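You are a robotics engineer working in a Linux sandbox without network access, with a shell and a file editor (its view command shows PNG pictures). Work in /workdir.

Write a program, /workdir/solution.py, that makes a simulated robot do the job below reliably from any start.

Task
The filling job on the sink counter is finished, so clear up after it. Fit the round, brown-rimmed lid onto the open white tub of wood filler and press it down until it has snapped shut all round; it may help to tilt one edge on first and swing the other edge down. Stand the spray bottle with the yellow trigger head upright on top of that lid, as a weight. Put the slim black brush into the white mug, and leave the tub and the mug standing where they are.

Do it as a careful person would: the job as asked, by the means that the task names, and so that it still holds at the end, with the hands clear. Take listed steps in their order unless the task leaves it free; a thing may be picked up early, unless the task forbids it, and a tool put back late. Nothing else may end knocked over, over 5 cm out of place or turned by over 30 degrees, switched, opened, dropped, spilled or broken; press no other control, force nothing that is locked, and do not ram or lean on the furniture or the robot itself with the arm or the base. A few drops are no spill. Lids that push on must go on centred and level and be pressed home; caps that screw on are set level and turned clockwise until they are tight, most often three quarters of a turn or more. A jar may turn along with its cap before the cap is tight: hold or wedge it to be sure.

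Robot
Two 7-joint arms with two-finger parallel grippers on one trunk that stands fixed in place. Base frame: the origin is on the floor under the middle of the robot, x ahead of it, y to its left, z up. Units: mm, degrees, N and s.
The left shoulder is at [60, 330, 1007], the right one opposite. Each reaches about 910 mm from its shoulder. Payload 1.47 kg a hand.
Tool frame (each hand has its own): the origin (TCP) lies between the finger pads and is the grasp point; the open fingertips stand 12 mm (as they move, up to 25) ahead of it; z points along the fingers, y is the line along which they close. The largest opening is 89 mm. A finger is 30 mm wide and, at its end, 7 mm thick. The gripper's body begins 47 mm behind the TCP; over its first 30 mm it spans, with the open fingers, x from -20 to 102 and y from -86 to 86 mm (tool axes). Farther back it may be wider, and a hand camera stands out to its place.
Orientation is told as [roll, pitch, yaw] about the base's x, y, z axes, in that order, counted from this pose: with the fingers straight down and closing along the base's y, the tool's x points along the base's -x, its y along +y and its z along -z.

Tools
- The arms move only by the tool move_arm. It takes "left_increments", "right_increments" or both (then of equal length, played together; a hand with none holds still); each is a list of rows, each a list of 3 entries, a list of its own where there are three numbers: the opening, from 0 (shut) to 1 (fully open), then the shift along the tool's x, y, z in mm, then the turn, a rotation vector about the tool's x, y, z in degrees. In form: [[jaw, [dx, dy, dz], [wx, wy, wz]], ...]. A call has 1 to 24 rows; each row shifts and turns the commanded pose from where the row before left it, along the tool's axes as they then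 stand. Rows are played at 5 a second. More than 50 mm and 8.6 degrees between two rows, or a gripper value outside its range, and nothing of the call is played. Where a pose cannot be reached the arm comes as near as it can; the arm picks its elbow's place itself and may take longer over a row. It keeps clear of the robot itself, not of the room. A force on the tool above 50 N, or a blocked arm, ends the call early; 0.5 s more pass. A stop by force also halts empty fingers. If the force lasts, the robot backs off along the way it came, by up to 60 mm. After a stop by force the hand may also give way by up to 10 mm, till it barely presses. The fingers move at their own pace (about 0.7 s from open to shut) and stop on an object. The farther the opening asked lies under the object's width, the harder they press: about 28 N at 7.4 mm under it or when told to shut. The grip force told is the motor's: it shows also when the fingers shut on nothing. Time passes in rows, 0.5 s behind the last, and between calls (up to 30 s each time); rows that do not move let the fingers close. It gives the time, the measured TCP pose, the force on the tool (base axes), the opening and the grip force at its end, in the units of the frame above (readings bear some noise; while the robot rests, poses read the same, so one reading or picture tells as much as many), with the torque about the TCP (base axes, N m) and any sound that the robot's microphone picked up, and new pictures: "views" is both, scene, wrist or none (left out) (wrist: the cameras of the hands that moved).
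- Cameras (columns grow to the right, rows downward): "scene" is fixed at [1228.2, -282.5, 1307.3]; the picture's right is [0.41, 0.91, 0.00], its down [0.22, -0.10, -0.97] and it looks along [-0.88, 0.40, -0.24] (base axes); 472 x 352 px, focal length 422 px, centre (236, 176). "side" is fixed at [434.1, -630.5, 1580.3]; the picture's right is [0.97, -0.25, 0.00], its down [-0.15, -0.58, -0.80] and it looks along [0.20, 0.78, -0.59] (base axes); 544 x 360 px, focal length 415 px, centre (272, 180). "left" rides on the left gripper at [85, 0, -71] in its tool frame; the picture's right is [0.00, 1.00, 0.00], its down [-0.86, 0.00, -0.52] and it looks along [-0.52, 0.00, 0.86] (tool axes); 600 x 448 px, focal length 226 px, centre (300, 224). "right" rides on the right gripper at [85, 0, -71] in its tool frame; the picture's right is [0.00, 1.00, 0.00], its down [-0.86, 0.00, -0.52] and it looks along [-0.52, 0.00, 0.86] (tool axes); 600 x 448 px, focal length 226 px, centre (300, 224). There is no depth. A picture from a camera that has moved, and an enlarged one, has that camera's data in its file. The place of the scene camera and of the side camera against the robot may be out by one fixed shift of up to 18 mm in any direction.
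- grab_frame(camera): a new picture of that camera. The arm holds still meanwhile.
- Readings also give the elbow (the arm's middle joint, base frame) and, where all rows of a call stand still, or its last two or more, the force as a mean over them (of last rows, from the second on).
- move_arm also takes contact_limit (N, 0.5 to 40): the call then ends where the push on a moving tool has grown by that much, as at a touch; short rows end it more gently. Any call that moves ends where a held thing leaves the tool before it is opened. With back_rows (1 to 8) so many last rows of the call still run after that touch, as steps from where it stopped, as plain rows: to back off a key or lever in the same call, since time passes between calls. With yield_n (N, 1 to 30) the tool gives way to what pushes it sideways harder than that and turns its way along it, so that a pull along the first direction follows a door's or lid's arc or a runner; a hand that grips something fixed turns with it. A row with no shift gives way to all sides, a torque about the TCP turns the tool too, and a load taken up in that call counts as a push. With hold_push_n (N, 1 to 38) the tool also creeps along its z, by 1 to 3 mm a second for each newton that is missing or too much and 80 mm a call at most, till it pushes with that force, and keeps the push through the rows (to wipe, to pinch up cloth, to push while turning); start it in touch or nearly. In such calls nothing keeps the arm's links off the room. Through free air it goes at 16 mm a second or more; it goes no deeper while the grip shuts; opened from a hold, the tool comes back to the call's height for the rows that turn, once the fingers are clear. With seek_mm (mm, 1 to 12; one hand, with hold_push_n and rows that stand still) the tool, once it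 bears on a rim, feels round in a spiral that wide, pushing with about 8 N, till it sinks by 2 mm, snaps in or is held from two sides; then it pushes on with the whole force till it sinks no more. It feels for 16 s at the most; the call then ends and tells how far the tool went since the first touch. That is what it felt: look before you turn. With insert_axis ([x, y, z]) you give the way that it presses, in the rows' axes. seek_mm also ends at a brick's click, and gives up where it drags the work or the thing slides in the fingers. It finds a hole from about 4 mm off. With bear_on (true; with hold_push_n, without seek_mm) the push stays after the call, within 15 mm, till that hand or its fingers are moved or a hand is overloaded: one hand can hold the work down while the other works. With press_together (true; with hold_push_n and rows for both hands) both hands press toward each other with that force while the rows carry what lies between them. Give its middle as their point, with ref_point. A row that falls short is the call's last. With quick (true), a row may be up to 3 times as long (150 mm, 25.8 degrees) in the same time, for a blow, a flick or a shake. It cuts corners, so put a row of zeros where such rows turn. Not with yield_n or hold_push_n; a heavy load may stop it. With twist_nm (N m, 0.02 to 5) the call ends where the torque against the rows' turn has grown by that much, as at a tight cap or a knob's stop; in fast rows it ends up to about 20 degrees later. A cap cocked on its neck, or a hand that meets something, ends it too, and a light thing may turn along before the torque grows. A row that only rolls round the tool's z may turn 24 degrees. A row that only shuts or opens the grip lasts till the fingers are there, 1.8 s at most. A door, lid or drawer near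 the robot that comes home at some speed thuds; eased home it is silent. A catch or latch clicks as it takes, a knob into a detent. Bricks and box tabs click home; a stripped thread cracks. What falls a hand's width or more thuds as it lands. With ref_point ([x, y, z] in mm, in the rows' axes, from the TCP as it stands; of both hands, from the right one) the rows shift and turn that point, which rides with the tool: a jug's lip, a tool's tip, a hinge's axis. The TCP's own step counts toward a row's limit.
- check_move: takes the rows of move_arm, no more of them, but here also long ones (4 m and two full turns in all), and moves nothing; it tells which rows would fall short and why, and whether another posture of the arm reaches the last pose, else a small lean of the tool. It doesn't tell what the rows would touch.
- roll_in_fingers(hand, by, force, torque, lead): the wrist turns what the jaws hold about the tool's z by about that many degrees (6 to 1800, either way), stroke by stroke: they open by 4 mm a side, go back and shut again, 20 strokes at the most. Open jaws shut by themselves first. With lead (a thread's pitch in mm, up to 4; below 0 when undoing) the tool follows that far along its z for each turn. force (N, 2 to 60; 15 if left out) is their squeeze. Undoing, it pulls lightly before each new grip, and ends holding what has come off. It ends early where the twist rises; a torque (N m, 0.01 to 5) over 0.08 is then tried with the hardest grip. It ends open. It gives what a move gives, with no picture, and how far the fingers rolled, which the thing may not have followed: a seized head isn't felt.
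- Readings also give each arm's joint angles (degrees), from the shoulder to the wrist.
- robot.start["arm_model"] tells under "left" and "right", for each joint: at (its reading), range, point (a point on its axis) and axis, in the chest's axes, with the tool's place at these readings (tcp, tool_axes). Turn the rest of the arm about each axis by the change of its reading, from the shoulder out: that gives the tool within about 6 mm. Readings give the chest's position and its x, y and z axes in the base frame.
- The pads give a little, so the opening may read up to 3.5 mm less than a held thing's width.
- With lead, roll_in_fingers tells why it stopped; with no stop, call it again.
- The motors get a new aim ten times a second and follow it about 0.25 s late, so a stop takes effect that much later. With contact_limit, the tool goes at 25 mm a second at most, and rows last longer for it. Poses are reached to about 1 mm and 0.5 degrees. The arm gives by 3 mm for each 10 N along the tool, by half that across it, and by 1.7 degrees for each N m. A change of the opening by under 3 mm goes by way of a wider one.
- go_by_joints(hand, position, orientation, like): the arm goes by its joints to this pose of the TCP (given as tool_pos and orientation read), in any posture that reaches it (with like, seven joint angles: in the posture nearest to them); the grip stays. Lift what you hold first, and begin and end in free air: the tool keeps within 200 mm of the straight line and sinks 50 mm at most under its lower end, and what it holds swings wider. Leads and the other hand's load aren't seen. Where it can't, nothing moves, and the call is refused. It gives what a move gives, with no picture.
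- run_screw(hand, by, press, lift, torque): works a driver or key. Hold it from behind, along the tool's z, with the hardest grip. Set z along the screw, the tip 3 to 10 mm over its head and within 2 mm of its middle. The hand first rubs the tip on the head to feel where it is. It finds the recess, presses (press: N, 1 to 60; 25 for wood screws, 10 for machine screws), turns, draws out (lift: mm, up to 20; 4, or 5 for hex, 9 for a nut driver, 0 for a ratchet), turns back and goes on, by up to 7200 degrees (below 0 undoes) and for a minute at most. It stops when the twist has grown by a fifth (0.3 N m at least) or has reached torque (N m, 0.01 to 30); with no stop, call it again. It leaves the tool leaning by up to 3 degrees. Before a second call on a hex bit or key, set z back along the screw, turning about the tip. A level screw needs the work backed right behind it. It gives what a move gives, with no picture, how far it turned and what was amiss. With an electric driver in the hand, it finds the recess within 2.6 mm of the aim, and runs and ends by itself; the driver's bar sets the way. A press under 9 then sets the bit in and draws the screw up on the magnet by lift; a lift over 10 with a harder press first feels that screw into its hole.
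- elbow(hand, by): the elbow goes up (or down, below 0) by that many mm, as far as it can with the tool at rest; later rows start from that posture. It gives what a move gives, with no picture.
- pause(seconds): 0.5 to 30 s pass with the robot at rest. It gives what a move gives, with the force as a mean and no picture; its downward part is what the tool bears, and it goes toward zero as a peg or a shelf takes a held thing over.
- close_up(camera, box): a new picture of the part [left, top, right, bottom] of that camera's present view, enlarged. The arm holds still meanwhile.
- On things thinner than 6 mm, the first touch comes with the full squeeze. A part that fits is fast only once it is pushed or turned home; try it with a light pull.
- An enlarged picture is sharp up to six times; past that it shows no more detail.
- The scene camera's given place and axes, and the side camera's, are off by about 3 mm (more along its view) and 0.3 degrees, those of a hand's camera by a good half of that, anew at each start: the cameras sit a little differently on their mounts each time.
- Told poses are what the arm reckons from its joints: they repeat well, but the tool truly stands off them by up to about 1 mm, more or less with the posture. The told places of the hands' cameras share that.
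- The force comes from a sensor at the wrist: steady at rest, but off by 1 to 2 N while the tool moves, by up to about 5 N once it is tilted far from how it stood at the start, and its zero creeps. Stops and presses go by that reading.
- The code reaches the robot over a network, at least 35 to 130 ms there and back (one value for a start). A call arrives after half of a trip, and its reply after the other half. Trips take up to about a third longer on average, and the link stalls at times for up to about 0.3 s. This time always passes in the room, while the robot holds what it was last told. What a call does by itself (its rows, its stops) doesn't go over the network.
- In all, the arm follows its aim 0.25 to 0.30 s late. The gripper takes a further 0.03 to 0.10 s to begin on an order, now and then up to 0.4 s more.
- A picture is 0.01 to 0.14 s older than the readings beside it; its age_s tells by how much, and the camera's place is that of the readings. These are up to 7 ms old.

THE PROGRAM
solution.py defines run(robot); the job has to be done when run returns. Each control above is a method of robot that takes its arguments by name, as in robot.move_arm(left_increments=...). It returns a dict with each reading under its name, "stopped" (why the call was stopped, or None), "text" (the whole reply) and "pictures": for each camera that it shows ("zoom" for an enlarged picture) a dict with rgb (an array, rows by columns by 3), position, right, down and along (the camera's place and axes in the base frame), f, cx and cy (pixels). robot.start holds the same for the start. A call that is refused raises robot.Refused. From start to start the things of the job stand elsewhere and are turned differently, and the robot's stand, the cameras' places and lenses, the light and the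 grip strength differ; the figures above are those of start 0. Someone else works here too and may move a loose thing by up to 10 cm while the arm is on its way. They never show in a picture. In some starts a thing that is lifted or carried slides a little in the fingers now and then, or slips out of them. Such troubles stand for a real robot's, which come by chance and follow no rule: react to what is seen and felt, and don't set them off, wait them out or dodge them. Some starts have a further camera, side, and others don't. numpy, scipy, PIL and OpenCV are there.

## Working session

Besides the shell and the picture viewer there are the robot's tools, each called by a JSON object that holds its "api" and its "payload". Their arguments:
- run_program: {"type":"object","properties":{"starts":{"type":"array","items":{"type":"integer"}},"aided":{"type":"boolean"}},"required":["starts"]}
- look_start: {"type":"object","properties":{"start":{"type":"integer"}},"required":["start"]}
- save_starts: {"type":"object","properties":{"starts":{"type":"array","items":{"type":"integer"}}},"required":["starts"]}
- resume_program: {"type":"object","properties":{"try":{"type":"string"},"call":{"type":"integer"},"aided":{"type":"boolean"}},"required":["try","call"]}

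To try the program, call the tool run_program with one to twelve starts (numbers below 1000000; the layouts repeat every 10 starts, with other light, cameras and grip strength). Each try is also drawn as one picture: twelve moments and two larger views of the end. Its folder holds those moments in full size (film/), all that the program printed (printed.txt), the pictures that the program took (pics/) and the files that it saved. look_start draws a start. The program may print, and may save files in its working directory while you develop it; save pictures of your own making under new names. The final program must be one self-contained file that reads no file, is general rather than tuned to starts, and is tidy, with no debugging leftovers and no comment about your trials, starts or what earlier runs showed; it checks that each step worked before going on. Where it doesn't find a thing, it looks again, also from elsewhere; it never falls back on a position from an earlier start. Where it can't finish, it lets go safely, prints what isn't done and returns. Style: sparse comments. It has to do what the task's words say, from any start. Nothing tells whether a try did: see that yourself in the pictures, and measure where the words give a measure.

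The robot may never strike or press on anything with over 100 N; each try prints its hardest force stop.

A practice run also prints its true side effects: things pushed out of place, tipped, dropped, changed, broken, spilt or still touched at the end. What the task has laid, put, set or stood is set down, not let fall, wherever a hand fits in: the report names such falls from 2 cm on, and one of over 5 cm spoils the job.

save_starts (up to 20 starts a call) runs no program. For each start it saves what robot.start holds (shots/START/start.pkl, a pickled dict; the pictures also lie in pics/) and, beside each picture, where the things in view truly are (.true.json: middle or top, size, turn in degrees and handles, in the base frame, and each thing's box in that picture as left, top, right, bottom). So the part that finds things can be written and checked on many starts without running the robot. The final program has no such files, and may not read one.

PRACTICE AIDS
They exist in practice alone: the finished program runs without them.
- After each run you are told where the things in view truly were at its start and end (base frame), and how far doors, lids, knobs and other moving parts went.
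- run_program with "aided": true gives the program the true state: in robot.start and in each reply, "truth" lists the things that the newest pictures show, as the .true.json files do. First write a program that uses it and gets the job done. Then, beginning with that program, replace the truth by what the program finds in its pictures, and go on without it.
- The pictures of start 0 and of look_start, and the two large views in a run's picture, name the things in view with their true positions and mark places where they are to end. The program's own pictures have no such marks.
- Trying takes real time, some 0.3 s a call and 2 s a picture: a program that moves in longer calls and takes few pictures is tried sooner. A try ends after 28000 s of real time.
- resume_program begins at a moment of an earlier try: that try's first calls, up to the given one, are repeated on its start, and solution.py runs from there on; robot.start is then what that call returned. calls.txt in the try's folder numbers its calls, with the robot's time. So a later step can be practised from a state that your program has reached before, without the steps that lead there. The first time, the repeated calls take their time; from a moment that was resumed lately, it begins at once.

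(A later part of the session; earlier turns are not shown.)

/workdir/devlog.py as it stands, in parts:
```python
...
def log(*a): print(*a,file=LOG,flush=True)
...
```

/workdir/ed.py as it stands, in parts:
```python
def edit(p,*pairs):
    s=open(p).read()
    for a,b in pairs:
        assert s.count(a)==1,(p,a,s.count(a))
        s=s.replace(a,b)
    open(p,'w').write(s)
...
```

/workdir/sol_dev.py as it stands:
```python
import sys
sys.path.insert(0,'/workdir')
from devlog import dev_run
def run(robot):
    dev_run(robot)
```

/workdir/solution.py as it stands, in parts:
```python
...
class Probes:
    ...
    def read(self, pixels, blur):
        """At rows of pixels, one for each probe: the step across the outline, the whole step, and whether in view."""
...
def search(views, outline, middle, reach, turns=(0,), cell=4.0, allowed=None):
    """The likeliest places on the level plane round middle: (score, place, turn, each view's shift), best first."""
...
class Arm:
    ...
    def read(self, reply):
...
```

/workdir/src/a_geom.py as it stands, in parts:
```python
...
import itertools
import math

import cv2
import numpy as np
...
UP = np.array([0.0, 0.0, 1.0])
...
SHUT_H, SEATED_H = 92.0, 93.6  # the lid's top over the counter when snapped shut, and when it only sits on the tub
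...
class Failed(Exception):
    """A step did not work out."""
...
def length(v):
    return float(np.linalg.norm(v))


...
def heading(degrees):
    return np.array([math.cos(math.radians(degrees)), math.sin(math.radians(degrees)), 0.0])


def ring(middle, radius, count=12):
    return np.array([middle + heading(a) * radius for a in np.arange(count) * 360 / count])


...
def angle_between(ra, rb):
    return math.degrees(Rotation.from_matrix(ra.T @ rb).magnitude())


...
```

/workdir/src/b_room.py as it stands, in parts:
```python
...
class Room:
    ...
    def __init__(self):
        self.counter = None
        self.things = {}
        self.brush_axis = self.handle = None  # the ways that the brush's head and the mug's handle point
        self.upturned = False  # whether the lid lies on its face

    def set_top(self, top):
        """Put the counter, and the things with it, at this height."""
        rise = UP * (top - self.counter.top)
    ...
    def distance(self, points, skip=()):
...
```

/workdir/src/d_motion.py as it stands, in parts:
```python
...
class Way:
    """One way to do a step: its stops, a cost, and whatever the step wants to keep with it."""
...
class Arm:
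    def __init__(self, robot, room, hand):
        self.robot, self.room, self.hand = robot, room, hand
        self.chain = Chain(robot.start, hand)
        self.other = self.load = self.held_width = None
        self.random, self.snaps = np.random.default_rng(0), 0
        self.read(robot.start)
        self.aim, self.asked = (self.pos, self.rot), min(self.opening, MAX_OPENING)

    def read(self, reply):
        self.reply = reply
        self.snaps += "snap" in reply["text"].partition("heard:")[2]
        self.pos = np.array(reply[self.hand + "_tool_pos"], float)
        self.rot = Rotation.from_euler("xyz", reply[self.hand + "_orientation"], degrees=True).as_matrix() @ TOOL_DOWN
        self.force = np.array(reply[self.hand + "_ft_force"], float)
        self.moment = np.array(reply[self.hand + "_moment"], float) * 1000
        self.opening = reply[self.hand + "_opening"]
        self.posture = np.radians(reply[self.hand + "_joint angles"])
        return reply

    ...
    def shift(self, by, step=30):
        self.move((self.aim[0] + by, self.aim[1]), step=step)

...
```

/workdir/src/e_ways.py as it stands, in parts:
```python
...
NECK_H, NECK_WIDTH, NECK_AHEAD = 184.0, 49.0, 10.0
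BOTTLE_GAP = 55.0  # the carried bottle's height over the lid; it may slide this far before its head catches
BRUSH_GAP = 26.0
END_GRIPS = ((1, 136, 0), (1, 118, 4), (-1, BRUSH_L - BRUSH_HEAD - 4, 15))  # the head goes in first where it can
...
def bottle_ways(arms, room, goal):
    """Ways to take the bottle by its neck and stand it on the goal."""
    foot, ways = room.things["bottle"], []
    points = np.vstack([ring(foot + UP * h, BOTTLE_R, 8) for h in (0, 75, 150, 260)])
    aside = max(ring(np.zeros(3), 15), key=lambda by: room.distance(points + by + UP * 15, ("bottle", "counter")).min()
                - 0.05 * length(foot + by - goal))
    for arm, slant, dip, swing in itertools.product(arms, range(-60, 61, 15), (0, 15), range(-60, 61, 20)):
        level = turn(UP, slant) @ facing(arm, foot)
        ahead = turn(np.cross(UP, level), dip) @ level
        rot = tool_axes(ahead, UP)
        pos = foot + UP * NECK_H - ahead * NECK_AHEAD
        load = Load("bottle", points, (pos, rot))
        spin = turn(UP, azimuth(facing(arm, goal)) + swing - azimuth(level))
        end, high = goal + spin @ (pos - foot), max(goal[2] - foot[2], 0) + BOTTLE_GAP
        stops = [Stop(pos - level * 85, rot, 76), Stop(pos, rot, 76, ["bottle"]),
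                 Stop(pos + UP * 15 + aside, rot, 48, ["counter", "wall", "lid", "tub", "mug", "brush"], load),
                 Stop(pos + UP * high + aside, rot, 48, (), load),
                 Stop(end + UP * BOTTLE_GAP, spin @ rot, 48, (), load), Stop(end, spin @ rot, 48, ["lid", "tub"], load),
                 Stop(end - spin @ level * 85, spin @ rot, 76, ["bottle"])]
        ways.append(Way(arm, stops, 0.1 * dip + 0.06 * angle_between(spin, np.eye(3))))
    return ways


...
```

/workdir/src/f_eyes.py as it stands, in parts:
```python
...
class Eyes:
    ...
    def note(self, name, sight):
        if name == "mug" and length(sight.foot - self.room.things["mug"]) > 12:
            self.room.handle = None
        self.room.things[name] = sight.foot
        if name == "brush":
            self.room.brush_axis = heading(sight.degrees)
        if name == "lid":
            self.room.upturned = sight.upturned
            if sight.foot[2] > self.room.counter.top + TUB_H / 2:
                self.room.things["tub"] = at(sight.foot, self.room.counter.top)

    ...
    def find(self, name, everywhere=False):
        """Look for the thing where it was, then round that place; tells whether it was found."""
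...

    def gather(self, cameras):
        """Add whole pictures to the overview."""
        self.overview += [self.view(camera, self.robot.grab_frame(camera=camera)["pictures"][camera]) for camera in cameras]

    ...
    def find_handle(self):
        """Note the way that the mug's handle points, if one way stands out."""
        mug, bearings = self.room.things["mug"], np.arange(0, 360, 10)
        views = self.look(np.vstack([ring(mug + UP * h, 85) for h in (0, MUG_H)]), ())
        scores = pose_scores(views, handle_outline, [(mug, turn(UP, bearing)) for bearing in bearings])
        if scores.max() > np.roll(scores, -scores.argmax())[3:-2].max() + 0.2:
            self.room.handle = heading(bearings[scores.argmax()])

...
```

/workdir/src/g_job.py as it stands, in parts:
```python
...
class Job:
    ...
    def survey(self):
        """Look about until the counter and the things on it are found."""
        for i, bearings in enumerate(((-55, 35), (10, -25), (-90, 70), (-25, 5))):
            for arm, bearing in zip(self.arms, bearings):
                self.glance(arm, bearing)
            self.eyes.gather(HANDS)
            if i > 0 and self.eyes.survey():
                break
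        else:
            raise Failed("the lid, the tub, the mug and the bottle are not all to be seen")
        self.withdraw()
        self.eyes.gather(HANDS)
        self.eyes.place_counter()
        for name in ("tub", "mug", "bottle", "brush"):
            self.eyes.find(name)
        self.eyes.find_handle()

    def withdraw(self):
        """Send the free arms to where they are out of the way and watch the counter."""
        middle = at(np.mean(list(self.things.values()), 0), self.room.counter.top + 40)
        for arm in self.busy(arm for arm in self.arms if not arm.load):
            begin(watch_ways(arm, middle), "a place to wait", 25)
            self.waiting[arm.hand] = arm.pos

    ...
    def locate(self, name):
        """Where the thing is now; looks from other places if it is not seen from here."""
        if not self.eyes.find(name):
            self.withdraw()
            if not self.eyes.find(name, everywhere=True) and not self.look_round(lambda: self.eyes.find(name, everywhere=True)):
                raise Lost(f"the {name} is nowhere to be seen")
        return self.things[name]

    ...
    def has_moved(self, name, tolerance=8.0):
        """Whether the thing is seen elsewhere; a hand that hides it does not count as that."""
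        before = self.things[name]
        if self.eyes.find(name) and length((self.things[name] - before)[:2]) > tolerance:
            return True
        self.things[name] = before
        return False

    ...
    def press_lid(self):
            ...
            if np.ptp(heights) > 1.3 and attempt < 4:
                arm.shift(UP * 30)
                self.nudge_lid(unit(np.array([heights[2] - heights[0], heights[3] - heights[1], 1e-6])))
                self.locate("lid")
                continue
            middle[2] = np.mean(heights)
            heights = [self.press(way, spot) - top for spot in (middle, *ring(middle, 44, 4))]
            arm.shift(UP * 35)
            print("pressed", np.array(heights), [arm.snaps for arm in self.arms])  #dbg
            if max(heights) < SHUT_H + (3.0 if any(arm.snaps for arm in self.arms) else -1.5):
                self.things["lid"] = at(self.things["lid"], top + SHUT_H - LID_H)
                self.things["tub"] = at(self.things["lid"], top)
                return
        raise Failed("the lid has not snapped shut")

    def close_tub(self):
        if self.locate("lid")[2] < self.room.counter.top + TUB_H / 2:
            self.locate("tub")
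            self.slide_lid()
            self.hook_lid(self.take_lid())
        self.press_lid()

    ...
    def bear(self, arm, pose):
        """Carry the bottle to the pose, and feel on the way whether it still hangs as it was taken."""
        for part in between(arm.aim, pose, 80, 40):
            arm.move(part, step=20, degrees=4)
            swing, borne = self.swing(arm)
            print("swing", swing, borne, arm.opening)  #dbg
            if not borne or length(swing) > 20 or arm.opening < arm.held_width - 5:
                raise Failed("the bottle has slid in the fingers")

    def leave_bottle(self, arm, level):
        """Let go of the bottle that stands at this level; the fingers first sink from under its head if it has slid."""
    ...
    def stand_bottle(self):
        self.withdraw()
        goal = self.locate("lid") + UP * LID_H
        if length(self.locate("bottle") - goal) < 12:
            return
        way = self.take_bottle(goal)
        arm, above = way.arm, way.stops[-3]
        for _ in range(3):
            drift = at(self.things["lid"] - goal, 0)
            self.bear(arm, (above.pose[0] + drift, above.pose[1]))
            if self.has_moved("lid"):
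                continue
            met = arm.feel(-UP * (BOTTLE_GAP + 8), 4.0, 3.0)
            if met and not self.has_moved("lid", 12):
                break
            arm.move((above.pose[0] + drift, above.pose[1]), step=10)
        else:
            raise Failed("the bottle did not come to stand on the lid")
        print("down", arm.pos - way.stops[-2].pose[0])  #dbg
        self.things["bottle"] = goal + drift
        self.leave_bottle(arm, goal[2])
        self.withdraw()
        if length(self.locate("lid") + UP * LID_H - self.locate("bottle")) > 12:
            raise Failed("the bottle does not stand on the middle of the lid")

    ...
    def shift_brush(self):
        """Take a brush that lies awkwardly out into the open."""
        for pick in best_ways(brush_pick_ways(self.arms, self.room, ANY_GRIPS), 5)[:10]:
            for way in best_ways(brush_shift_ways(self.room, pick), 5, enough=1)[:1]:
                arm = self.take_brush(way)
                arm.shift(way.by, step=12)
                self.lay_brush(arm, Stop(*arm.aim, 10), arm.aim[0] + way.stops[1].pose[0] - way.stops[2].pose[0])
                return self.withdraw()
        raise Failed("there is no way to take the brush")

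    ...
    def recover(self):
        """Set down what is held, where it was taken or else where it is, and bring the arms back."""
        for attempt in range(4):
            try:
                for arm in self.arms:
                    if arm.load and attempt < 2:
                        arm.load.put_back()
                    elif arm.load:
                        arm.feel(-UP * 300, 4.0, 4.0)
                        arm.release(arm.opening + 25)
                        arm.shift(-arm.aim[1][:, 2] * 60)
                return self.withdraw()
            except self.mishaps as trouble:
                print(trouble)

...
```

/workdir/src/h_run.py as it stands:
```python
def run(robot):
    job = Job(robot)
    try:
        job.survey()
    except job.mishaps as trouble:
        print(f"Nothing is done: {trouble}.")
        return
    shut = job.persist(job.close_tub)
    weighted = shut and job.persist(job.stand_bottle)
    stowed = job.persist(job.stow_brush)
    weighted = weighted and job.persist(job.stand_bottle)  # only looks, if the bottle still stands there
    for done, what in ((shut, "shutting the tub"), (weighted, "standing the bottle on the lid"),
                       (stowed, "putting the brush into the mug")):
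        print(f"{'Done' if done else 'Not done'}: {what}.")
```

View /workdir/runs/040_start105/film.png

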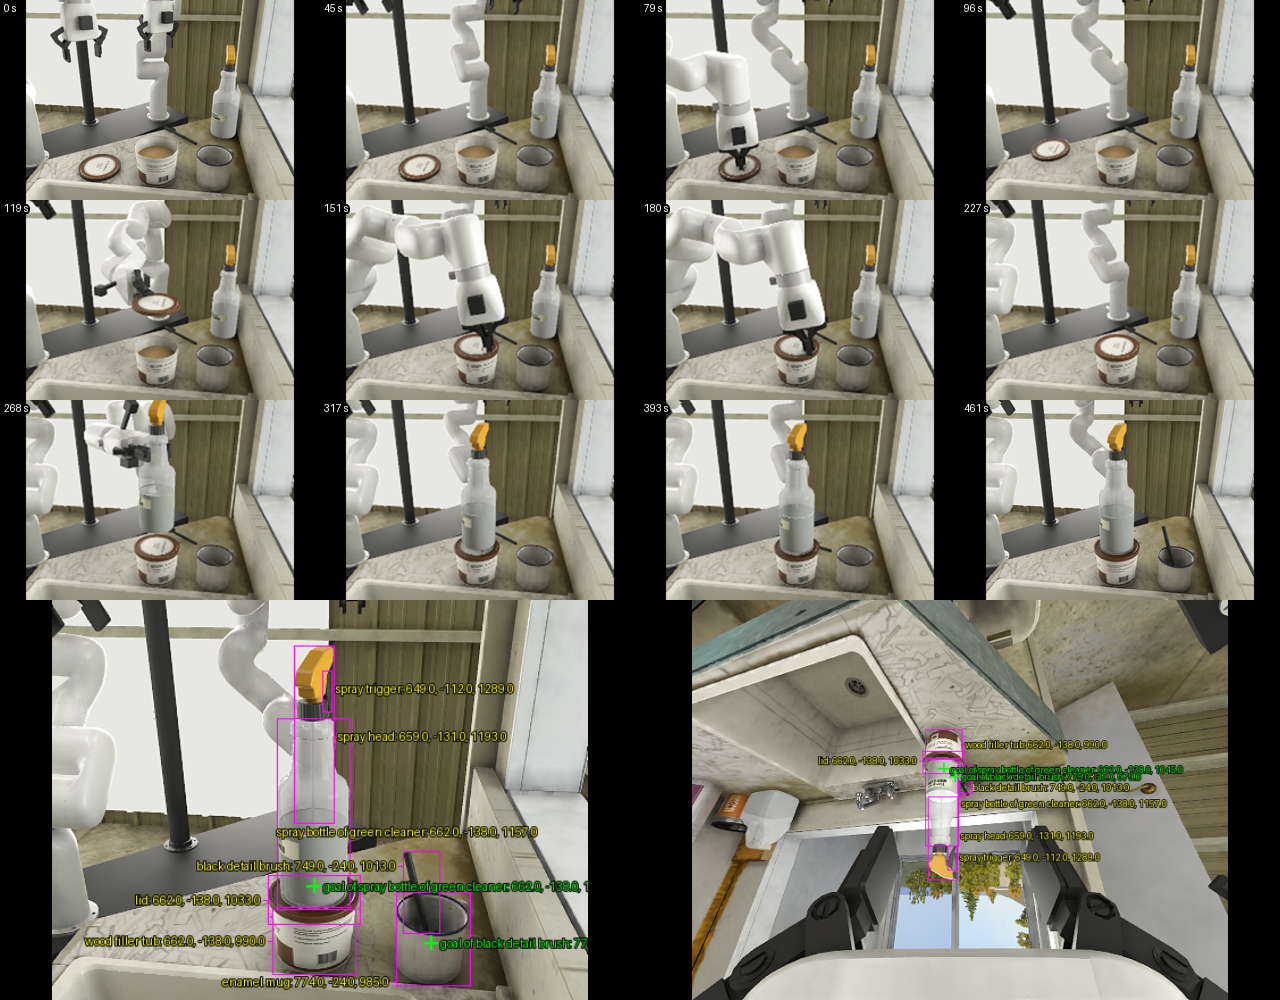

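```bash
cd /workdir && python - <<'E'
from ed import *
edit('src/b_room.py',("""        self.brush_axis = self.handle = None  # the ways that the brush's head and the mug's handle point
        self.upturned = False  # whether the lid lies on its face
""","""        self.brush_axis = self.handle = None  # the ways that the brush's head and the mug's handle point
        self.trigger = np.zeros(3)  # and the bottle's trigger
        self.upturned = False  # whether the lid lies on its face
        self.sound = None  # what was last heard of the lid: a snap as it shuts, a pop as it comes off
"""))
edit('src/d_motion.py',("self.random, self.snaps = np.random.default_rng(0), 0","self.random = np.random.default_rng(0)"),
("""        self.snaps += "snap" in reply["text"].partition("heard:")[2]
""","""        for sound in re.findall(r"\\b(snap|pop)\\b", reply["text"].partition("heard:")[2].partition("\\n")[0]):
            self.room.sound = sound
"""))
edit('src/a_geom.py',("import math\n","import math\nimport re\n"))
edit('src/f_eyes.py',("""        if name == "lid":
            self.room.upturned""","""        if name == "bottle":
            self.room.trigger = heading(sight.degrees)
        if name == "lid":
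            self.room.upturned"""),
("""    def gather(self""","""    def look_over(self):
        \"\"\"Bring the places of the standing things up to date.\"\"\"
        for name in ("tub", "mug", "bottle"):
            self.find(name)
        if self.room.handle is None:
            self.find_handle()

    def gather(self"""))
edit('src/e_ways.py',("BOTTLE_GAP = 55.0","BOTTLE_GAP = 85.0"),
("""    aside = max(ring(np.zeros(3), 15), key=lambda by: room.distance(points + by + UP * 15, ("bottle", "counter")).min()
                - 0.05 * length(foot + by - goal))
""","""    aside = max(np.vstack([ring(np.zeros(3), 12), ring(np.zeros(3), 30)]), key=lambda by: min(
        room.distance(points + by + UP * 15, ("bottle", "counter")).min(), 20) - 0.05 * length(foot + by - goal) - 0.2 * length(by))
"""),
("ways.append(Way(arm, stops, 0.1 * dip + 0.06 * angle_between(spin, np.eye(3))))",
"ways.append(Way(arm, stops, 0.1 * dip + 0.06 * angle_between(spin, np.eye(3)) + 25 * (level @ room.trigger) ** 4))"),
('''"""Ways to take the bottle by its neck and stand it on the goal."""''','''"""Ways to take the bottle by its neck, best with its head across the fingers, and stand it on the goal."""'''))
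edit('src/g_job.py',("""        for name in ("tub", "mug", "bottle", "brush"):
            self.eyes.find(name)
        self.eyes.find_handle()
""","""        self.eyes.look_over()
        self.eyes.find("brush")
"""),
("np.array(heights), [arm.snaps for arm in self.arms])","np.array(heights), self.room.sound)"),
("""if max(heights) < SHUT_H + (3.0 if any(arm.snaps for arm in self.arms) else -1.5):""","""if self.room.sound != "pop" and max(heights) < SHUT_H + (3.0 if self.room.sound else -1.5):"""),
("""                raise Failed("the bottle has slid in the fingers")
""","""                raise Failed("the bottle has slid in the fingers")
        return swing
"""),
("""        if length(self.locate("bottle") - goal) < 12:
            return
""","""        if length(self.locate("bottle") - goal) < CENTRED:
            return
        if self.room.sound == "pop" and self.things["bottle"][2] < goal[2] - 20:
            self.close_tub()
            return self.stand_bottle()
        self.eyes.find("mug")
"""),
("""            self.bear(arm, (above.pose[0] + drift, above.pose[1]))
            if self.has_moved("lid"):
                continue
""","""            swing = self.bear(arm, (above.pose[0] + drift, above.pose[1]))
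            if self.has_moved("lid"):
                continue
            if length(swing) > 11:
                arm.shift(-swing, step=10)
"""),
("""- self.locate("bottle")) > 12:""","""- self.locate("bottle")) > CENTRED:"""),
("""                return self.withdraw()
            except self.mishaps as trouble:""","""                self.withdraw()
                return self.eyes.look_over()
            except self.mishaps as trouble:"""),
('''and bring the arms back."""''','''bring the arms back and look about."""'''))
edit('src/e_ways.py',("BRUSH_GAP = 26.0","CENTRED = 16.0  # the bottle's foot is wholly on the lid within this of its middle\nBRUSH_GAP = 26.0"))
edit('src/h_run.py',("""    for done, what""","""    shut = shut and job.room.sound != "pop"
    for done, what"""))
E
./build.sh; for r in runs/035_start36 runs/036_start41; do grep -B7 -A3 "did not come" $r/log.txt | cut -c1-190; done
```

```text
  288s #246 L28 bottle 16 [ 655.2 -136.3 1036.9] moved 5 merit 1.99 sc81/100 ri77/100 le80/100 si78/100 err [-0.8  0.7 -1.1] 0.2s
  288s #250 L29 mug 16 [773.7 -46.3 944.9] moved 2 merit 1.85 sc72/88 ri25/28 le87/100 si94/100 err [ 0.1  0.4 -0.1] 0.2s
  288s #254 L30 brush 16 [577.1 -11.4 949.6] moved 2 merit 1.85 sc30/53 ri91/100 le81/100 si82/87 err [ 0.8  1.5 -0.4] yaw 0 0.5s
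  306s #263 L31 brush 16 [577.7 -10.8 949.6] moved 1 merit 1.98 sc35/53 ri91/100 le89/100 si83/87 err [ 1.3  2.1 -0.4] yaw 0 0.5s
  309s #268 L32 brush 16 None None  0.4s
  309s #272 L33 brush 130 [554.   65.8 949.6] moved 80 merit 1.59 sc42/51 ri97/100 le53/85 si51/51 err [ 1.6  3.1 -0.4] yaw 0 6.2s
  309s #276 L34 brush 16 [554.1  65.7 949.6] moved 0 merit 1.66 sc38/53 ri88/100 le73/85 si53/53 err [ 1.8  3.  -0.4] yaw 0 0.4s
>> 319s #277 the brush did not come between the fingers
  324s #284 L35 mug 16 [774.2 -46.5 944.9] moved 0 merit 1.92 sc76/89 ri25/28 le91/100 si93/100 err [ 0.6  0.3 -0.1] 0.2s
  324s #288 L36 brush 16 [552.5  63.7 949.6] moved 3 merit 1.98 sc62/82 ri89/100 le70/100 si90/100 err [ 0.1  1.  -0.4] yaw 1 0.5s
  335s #296 L37 brush 16 [552.9  63.  949.6] moved 1 merit 1.69 sc62/82 ri84/100 le77/100 si53/85 err [ 0.6  0.3 -0.4] yaw 1 0.5s
  253s #246 L29 bottle 16 [ 686.8 -172.6 1036.8] moved 2 merit 1.77 sc74/100 ri67/100 le75/100 si79/100 err [ 1.8  1.4 -1.2] 0.2s
  253s #250 L30 mug 16 [713.5   9.8 944.8] moved 1 merit 1.81 sc59/82 ri87/100 le85/100 si50/57 err [ 1.1  0.2 -0.2] 0.1s
  253s #254 L31 brush 16 [565.8 -24.1 949.5] moved 1 merit 1.94 sc41/58 ri86/100 le83/100 si90/100 err [ 2.4  2.2 -0.5] yaw 1 0.5s
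  264s #261 L32 brush 16 [566.5 -22.9 949.5] moved 1 merit 1.47 sc53/60 ri82/100 le83/100 si11/17 err [ 3.1  3.4 -0.5] yaw 1 0.4s
  266s #266 L33 brush 16 [567.1   0.8 949.5] moved 24 merit 0.25 sc16/58 ri40/82 le39/100 si0/2 err [-27.3 -63.1  -0.5] yaw -180 0.4s
  266s #270 L34 brush 130 [597.7  65.8 949.5] moved 94 merit 1.70 sc29/31 ri92/100 le87/100 si43/46 err [ 3.4  2.  -0.5] yaw 1 2.9s
  266s #274 L35 brush 16 [597.7  65.  949.5] moved 1 merit 1.52 sc29/31 ri80/100 le81/100 si43/46 err [ 3.4  1.2 -0.5] yaw 1 0.3s
>> 272s #275 the brush did not come between the fingers
  275s #281 L36 mug 16 [713.2   9.8 944.8] moved 0 merit 1.84 sc61/82 ri88/100 le87/100 si48/54 err [ 0.9  0.2 -0.2] 0.1s
  275s #285 L37 brush 16 [597.3  65.9 949.5] moved 1 merit 1.97 sc31/34 ri90/100 le75/100 si99/100 err [ 2.9  2.  -0.5] yaw 1 0.4s
  284s #291 L38 brush 16 [597.7  66.5 949.5] moved 1 merit 1.44 sc29/34 ri83/100 le84/100 si24/24 err [ 3.4  2.7 -0.5] yaw 1 0.4s
```

```bash
cd /workdir && cp sol_dev.py solution.py; cat > summ.py <<'E'
import sys,glob,re
for r in sorted(glob.glob('/workdir/runs/'+sys.argv[1]+'*')):
    L=open(r+'/log.txt').read().splitlines(); print('==',r.split('/')[-1])
    for l in L:
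        m=re.search(r'merit (\d\.\d\d)',l); mv=re.search(r'moved (\d+)',l); t=re.search(r'held_lid.*tilt (\d+)',l); hb=re.search(r'held_brush (\S+) (-?\d+)',l)
        sw=re.search(r'swing \[\s*(\S+)\s+(\S+)',l); dn=re.search(r'down \[\s*\S+\s+\S+\s+(-?[\d.]+)',l)
        if 'BAD' in l or 'STOP' in l or (m and float(m[1])<0.7) or 'None None' in l or (t and int(t[1])>14) or ('held_lid' in l and 'held_lid True' not in l) or (hb and (abs(int(hb[2]))>3 or float(hb[1])<0.5)) or 'brush_in_mug False' in l or ('heard' in l and 'snap' not in l) or (sw and abs(float(sw[1]))+abs(float(sw[2]))>12) or (dn and float(dn[1])>8) or (l.startswith('>>') and not re.search(r'#\d+ (rim|pressed|swing|down|brush \(|in mug|Done)',l)):
            print(re.sub(r' +',' ',l)[:170])
E
```

```text
(no output)
```

{"api": "run_program", "payload": {"starts": [101,105,56,57,58,59], "aided": true}}

```text
start 101: the program ran to its end; ended at 398 s after 418 calls; force stops 0; side effects: none; picture: runs/045_start101/film.png
truly, at the start (base frame, mm): wood filler tub middle [685.0, -175.0, 990.0], turned -144.0 degrees; spray bottle of green cleaner middle [617.0, 182.0, 1064.0], turned -45.0 degrees; lid middle [535.0, -238.0, 950.0], turned -45.0 degrees; black detail brush middle [571.0, -26.0, 949.0], turned 65.0 degrees; enamel mug middle [723.0, -1.0, 985.0], turned -45.0 degrees; spray trigger middle [597.0, 202.0, 1196.0], turned to -0.0 degrees (shut 0.0, open 18.0); spray head middle [612.0, 187.0, 1100.0], turned -45.0 degrees
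truly, at the end (base frame, mm): wood filler tub middle [685.0, -174.0, 990.0], turned -143.0 degrees; spray bottle of green cleaner middle [685.0, -172.0, 1157.0], turned -53.0 degrees; lid middle [685.0, -174.0, 1033.0], turned -46.0 degrees; black detail brush middle [621.0, -19.0, 952.0], turned -22.0 degrees; enamel mug middle [723.0, -1.0, 985.0], turned -45.0 degrees; spray trigger middle [668.0, -149.0, 1289.0], turned to -0.0 degrees (shut 0.0, open 18.0); spray head middle [681.0, -166.0, 1193.0], turned -53.0 degrees
truly, parts that move: spray trigger turns from 0 (shut) to 18 (open) degrees: -0 at the start, -0 to -0 on the way, -0 at the end; swing spout turns from -35 (shut) to 70 (open) degrees: 0 at the start, 0 to 0 on the way, 0 at the end; hot tap turns from 0 (shut) to 85 (open) degrees: 0 at the start, 0 to 0 on the way, 0 at the end; cold tap turns from 0 (shut) to 85 (open) degrees: 0 at the start, 0 to 0 on the way, 0 at the end
301s #278 the brush was moved
345s #329 the brush slipped out of the fingers
end 398s 418 calls

start 105: the program ran to its end; ended at 324 s after 335 calls; force stops 0; side effects: none; picture: runs/045_start105/film.png
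truly, at the start (base frame, mm): wood filler tub middle [662.0, -138.0, 990.0], turned -45.0 degrees; spray bottle of green cleaner middle [624.0, 175.0, 1064.0], turned -45.0 degrees; lid middle [542.0, -244.0, 950.0], turned -45.0 degrees; black detail brush middle [548.0, 50.0, 949.0], turned -175.0 degrees; enamel mug middle [768.0, -23.0, 985.0], turned 89.0 degrees; spray trigger middle [604.0, 195.0, 1196.0], turned to -0.0 degrees (shut 0.0, open 18.0); spray head middle [619.0, 180.0, 1100.0], turned -45.0 degrees
truly, at the end (base frame, mm): wood filler tub middle [661.0, -137.0, 990.0], turned -45.0 degrees; spray bottle of green cleaner middle [662.0, -139.0, 1157.0], turned -72.0 degrees; lid middle [661.0, -137.0, 1033.0], turned -48.0 degrees; black detail brush middle [565.0, 44.0, 949.0], turned -179.0 degrees; enamel mug middle [768.0, -23.0, 985.0], turned 89.0 degrees; spray head middle [660.0, -132.0, 1193.0], turned -72.0 degrees; spray trigger middle [653.0, -112.0, 1289.0], turned to -0.0 degrees (shut 0.0, open 18.0)
truly, parts that move: spray trigger turns from 0 (shut) to 18 (open) degrees: -0 at the start, -0 to -0 on the way, -0 at the end; swing spout turns from -35 (shut) to 70 (open) degrees: 0 at the start, 0 to 0 on the way, 0 at the end; hot tap turns from 0 (shut) to 85 (open) degrees: 0 at the start, 0 to 0 on the way, 0 at the end; cold tap turns from 0 (shut) to 85 (open) degrees: 0 at the start, 0 to 0 on the way, 0 at the end
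314s #303 the brush slipped out of the fingers
end 320s 335 calls

start 56: the program ran to its end; ended at 623 s after 670 calls; force stops 0; side effects: spray bottle tipped; picture: runs/045_start56/film.png
truly, at the start (base frame, mm): wood filler tub middle [654.0, -139.0, 990.0], turned -31.0 degrees; spray bottle of green cleaner middle [630.0, 169.0, 1064.0], turned -45.0 degrees; lid middle [546.0, -249.0, 950.0], turned -45.0 degrees; black detail brush middle [584.0, -13.0, 949.0], turned 62.0 degrees; enamel mug middle [771.0, -32.0, 985.0], turned 100.0 degrees; spray trigger middle [610.0, 190.0, 1196.0], turned to -0.0 degrees (shut 0.0, open 18.0); spray head middle [625.0, 175.0, 1100.0], turned -45.0 degrees
truly, at the end (base frame, mm): wood filler tub middle [650.0, -137.0, 990.0], turned -30.0 degrees; spray bottle of green cleaner middle [394.0, -110.0, 46.0], turned -68.0 degrees; lid middle [650.0, -137.0, 1033.0], turned -42.0 degrees; black detail brush middle [802.0, -57.0, 1014.0], turned 146.0 degrees; enamel mug middle [771.0, -32.0, 985.0], turned 100.0 degrees
truly, parts that move: spray trigger turns from 0 (shut) to 18 (open) degrees: -0 at the start, -0 to -0 on the way, -0 at the end; swing spout turns from -35 (shut) to 70 (open) degrees: 0 at the start, 0 to 0 on the way, 0 at the end; hot tap turns from 0 (shut) to 85 (open) degrees: 0 at the start, 0 to 0 on the way, 0 at the end; cold tap turns from 0 (shut) to 85 (open) degrees: 0 at the start, 0 to 0 on the way, 0 at the end
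334s #328 the bottle does not stand on the middle of the lid
475s #486 the bottle is nowhere to be seen
563s #588 the bottle is nowhere to be seen
623s #670 Not done: standing the bottle on the lid.
end 623s 670 calls

start 57: the program ran to its end; ended at 343 s after 332 calls; force stops 0; side effects: none; picture: runs/045_start57/film.png
truly, at the start (base frame, mm): wood filler tub middle [714.0, -143.0, 990.0], turned 45.0 degrees; spray bottle of green cleaner middle [695.0, 175.0, 1064.0], turned -45.0 degrees; lid middle [613.0, -245.0, 950.0], turned -45.0 degrees; black detail brush middle [658.0, -60.0, 949.0], turned 51.0 degrees; enamel mug middle [774.0, 27.0, 985.0], turned -42.0 degrees; spray trigger middle [675.0, 195.0, 1196.0], turned to -0.0 degrees (shut 0.0, open 18.0); spray head middle [690.0, 180.0, 1100.0], turned -45.0 degrees
truly, at the end (base frame, mm): wood filler tub middle [713.0, -142.0, 990.0], turned 45.0 degrees; spray bottle of green cleaner middle [717.0, -144.0, 1157.0], turned -43.0 degrees; lid middle [713.0, -142.0, 1033.0], turned -48.0 degrees; black detail brush middle [741.0, 30.0, 1017.0], turned 31.0 degrees; enamel mug middle [775.0, 28.0, 985.0], turned -43.0 degrees; spray trigger middle [696.0, -124.0, 1289.0], turned to -0.0 degrees (shut 0.0, open 18.0); spray head middle [712.0, -139.0, 1193.0], turned -43.0 degrees
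truly, parts that move: spray trigger turns from 0 (shut) to 18 (open) degrees: -0 at the start, -0 to -0 on the way, -0 at the end; swing spout turns from -35 (shut) to 70 (open) degrees: 0 at the start, 0 to 0 on the way, 0 at the end; hot tap turns from 0 (shut) to 85 (open) degrees: 0 at the start, 0 to 0 on the way, 0 at the end; cold tap turns from 0 (shut) to 85 (open) degrees: 0 at the start, 0 to 0 on the way, 0 at the end
end 340s 332 calls

start 58: the program ran to its end; ended at 347 s after 370 calls; force stops 0; side effects: none; picture: runs/045_start58/film.png
truly, at the start (base frame, mm): wood filler tub middle [628.0, -175.0, 990.0], turned -45.0 degrees; spray bottle of green cleaner middle [590.0, 138.0, 1064.0], turned -45.0 degrees; lid middle [508.0, -281.0, 950.0], turned -45.0 degrees; black detail brush middle [563.0, -109.0, 949.0], turned 43.0 degrees; enamel mug middle [695.0, -44.0, 985.0], turned -45.0 degrees; spray trigger middle [570.0, 159.0, 1196.0], turned to -0.0 degrees (shut 0.0, open 18.0); spray head middle [585.0, 143.0, 1100.0], turned -45.0 degrees
truly, at the end (base frame, mm): wood filler tub middle [628.0, -175.0, 990.0], turned -45.0 degrees; spray bottle of green cleaner middle [625.0, -175.0, 1157.0], turned -52.0 degrees; lid middle [628.0, -175.0, 1033.0], turned -45.0 degrees; black detail brush middle [662.0, -38.0, 1017.0], turned 32.0 degrees; enamel mug middle [697.0, -42.0, 985.0], turned -45.0 degrees; spray trigger middle [607.0, -152.0, 1289.0], turned to -0.0 degrees (shut 0.0, open 18.0); spray head middle [620.0, -169.0, 1193.0], turned -52.0 degrees
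truly, parts that move: spray trigger turns from 0 (shut) to 18 (open) degrees: -0 at the start, -0 to -0 on the way, -0 at the end; swing spout turns from -35 (shut) to 70 (open) degrees: 0 at the start, 0 to 0 on the way, 0 at the end; hot tap turns from 0 (shut) to 85 (open) degrees: 0 at the start, 0 to 0 on the way, 0 at the end; cold tap turns from 0 (shut) to 85 (open) degrees: 0 at the start, 0 to 0 on the way, 0 at the end
288s #287 the brush did not come between the fingers
end 345s 370 calls

start 59: the program ran to its end; ended at 378 s after 510 calls; force stops 0; side effects: none; picture: runs/045_start59/film.png
truly, at the start (base frame, mm): wood filler tub middle [625.0, -143.0, 990.0], turned 166.0 degrees; spray bottle of green cleaner middle [578.0, 181.0, 1064.0], turned -45.0 degrees; lid middle [496.0, -240.0, 950.0], turned -45.0 degrees; black detail brush middle [570.0, 19.0, 949.0], turned 65.0 degrees; enamel mug middle [728.0, 4.0, 985.0], turned 118.0 degrees; spray trigger middle [557.0, 201.0, 1196.0], turned to -0.0 degrees (shut 0.0, open 18.0); spray head middle [572.0, 186.0, 1100.0], turned -45.0 degrees
truly, at the end (base frame, mm): wood filler tub middle [625.0, -143.0, 990.0], turned 166.0 degrees; spray bottle of green cleaner middle [578.0, 181.0, 1064.0], turned -45.0 degrees; lid middle [616.0, -142.0, 1037.0], turned -46.0 degrees; black detail brush middle [755.0, -14.0, 1002.0], turned -8.0 degrees; enamel mug middle [728.0, 4.0, 985.0], turned 118.0 degrees; spray trigger middle [557.0, 201.0, 1196.0], turned to -0.0 degrees (shut 0.0, open 18.0); spray head middle [572.0, 186.0, 1100.0], turned -45.0 degrees
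truly, parts that move: spray trigger turns from 0 (shut) to 18 (open) degrees: -0 at the start, -0 to -0 on the way, -0 at the end; swing spout turns from -35 (shut) to 70 (open) degrees: 0 at the start, 0 to 0 on the way, 0 at the end; hot tap turns from 0 (shut) to 85 (open) degrees: 0 at the start, 0 to 0 on the way, 0 at the end; cold tap turns from 0 (shut) to 85 (open) degrees: 0 at the start, 0 to 0 on the way, 0 at the end
97s #81 the left hand did not get there (out of reach)
229s #266 the lid is nowhere to be seen
284s #388 the lid is nowhere to be seen
311s #431 the brush did not come between the fingers
377s #509 Not done: shutting the tub.
377s #509 Not done: standing the bottle on the lid.
end 377s 509 calls
```

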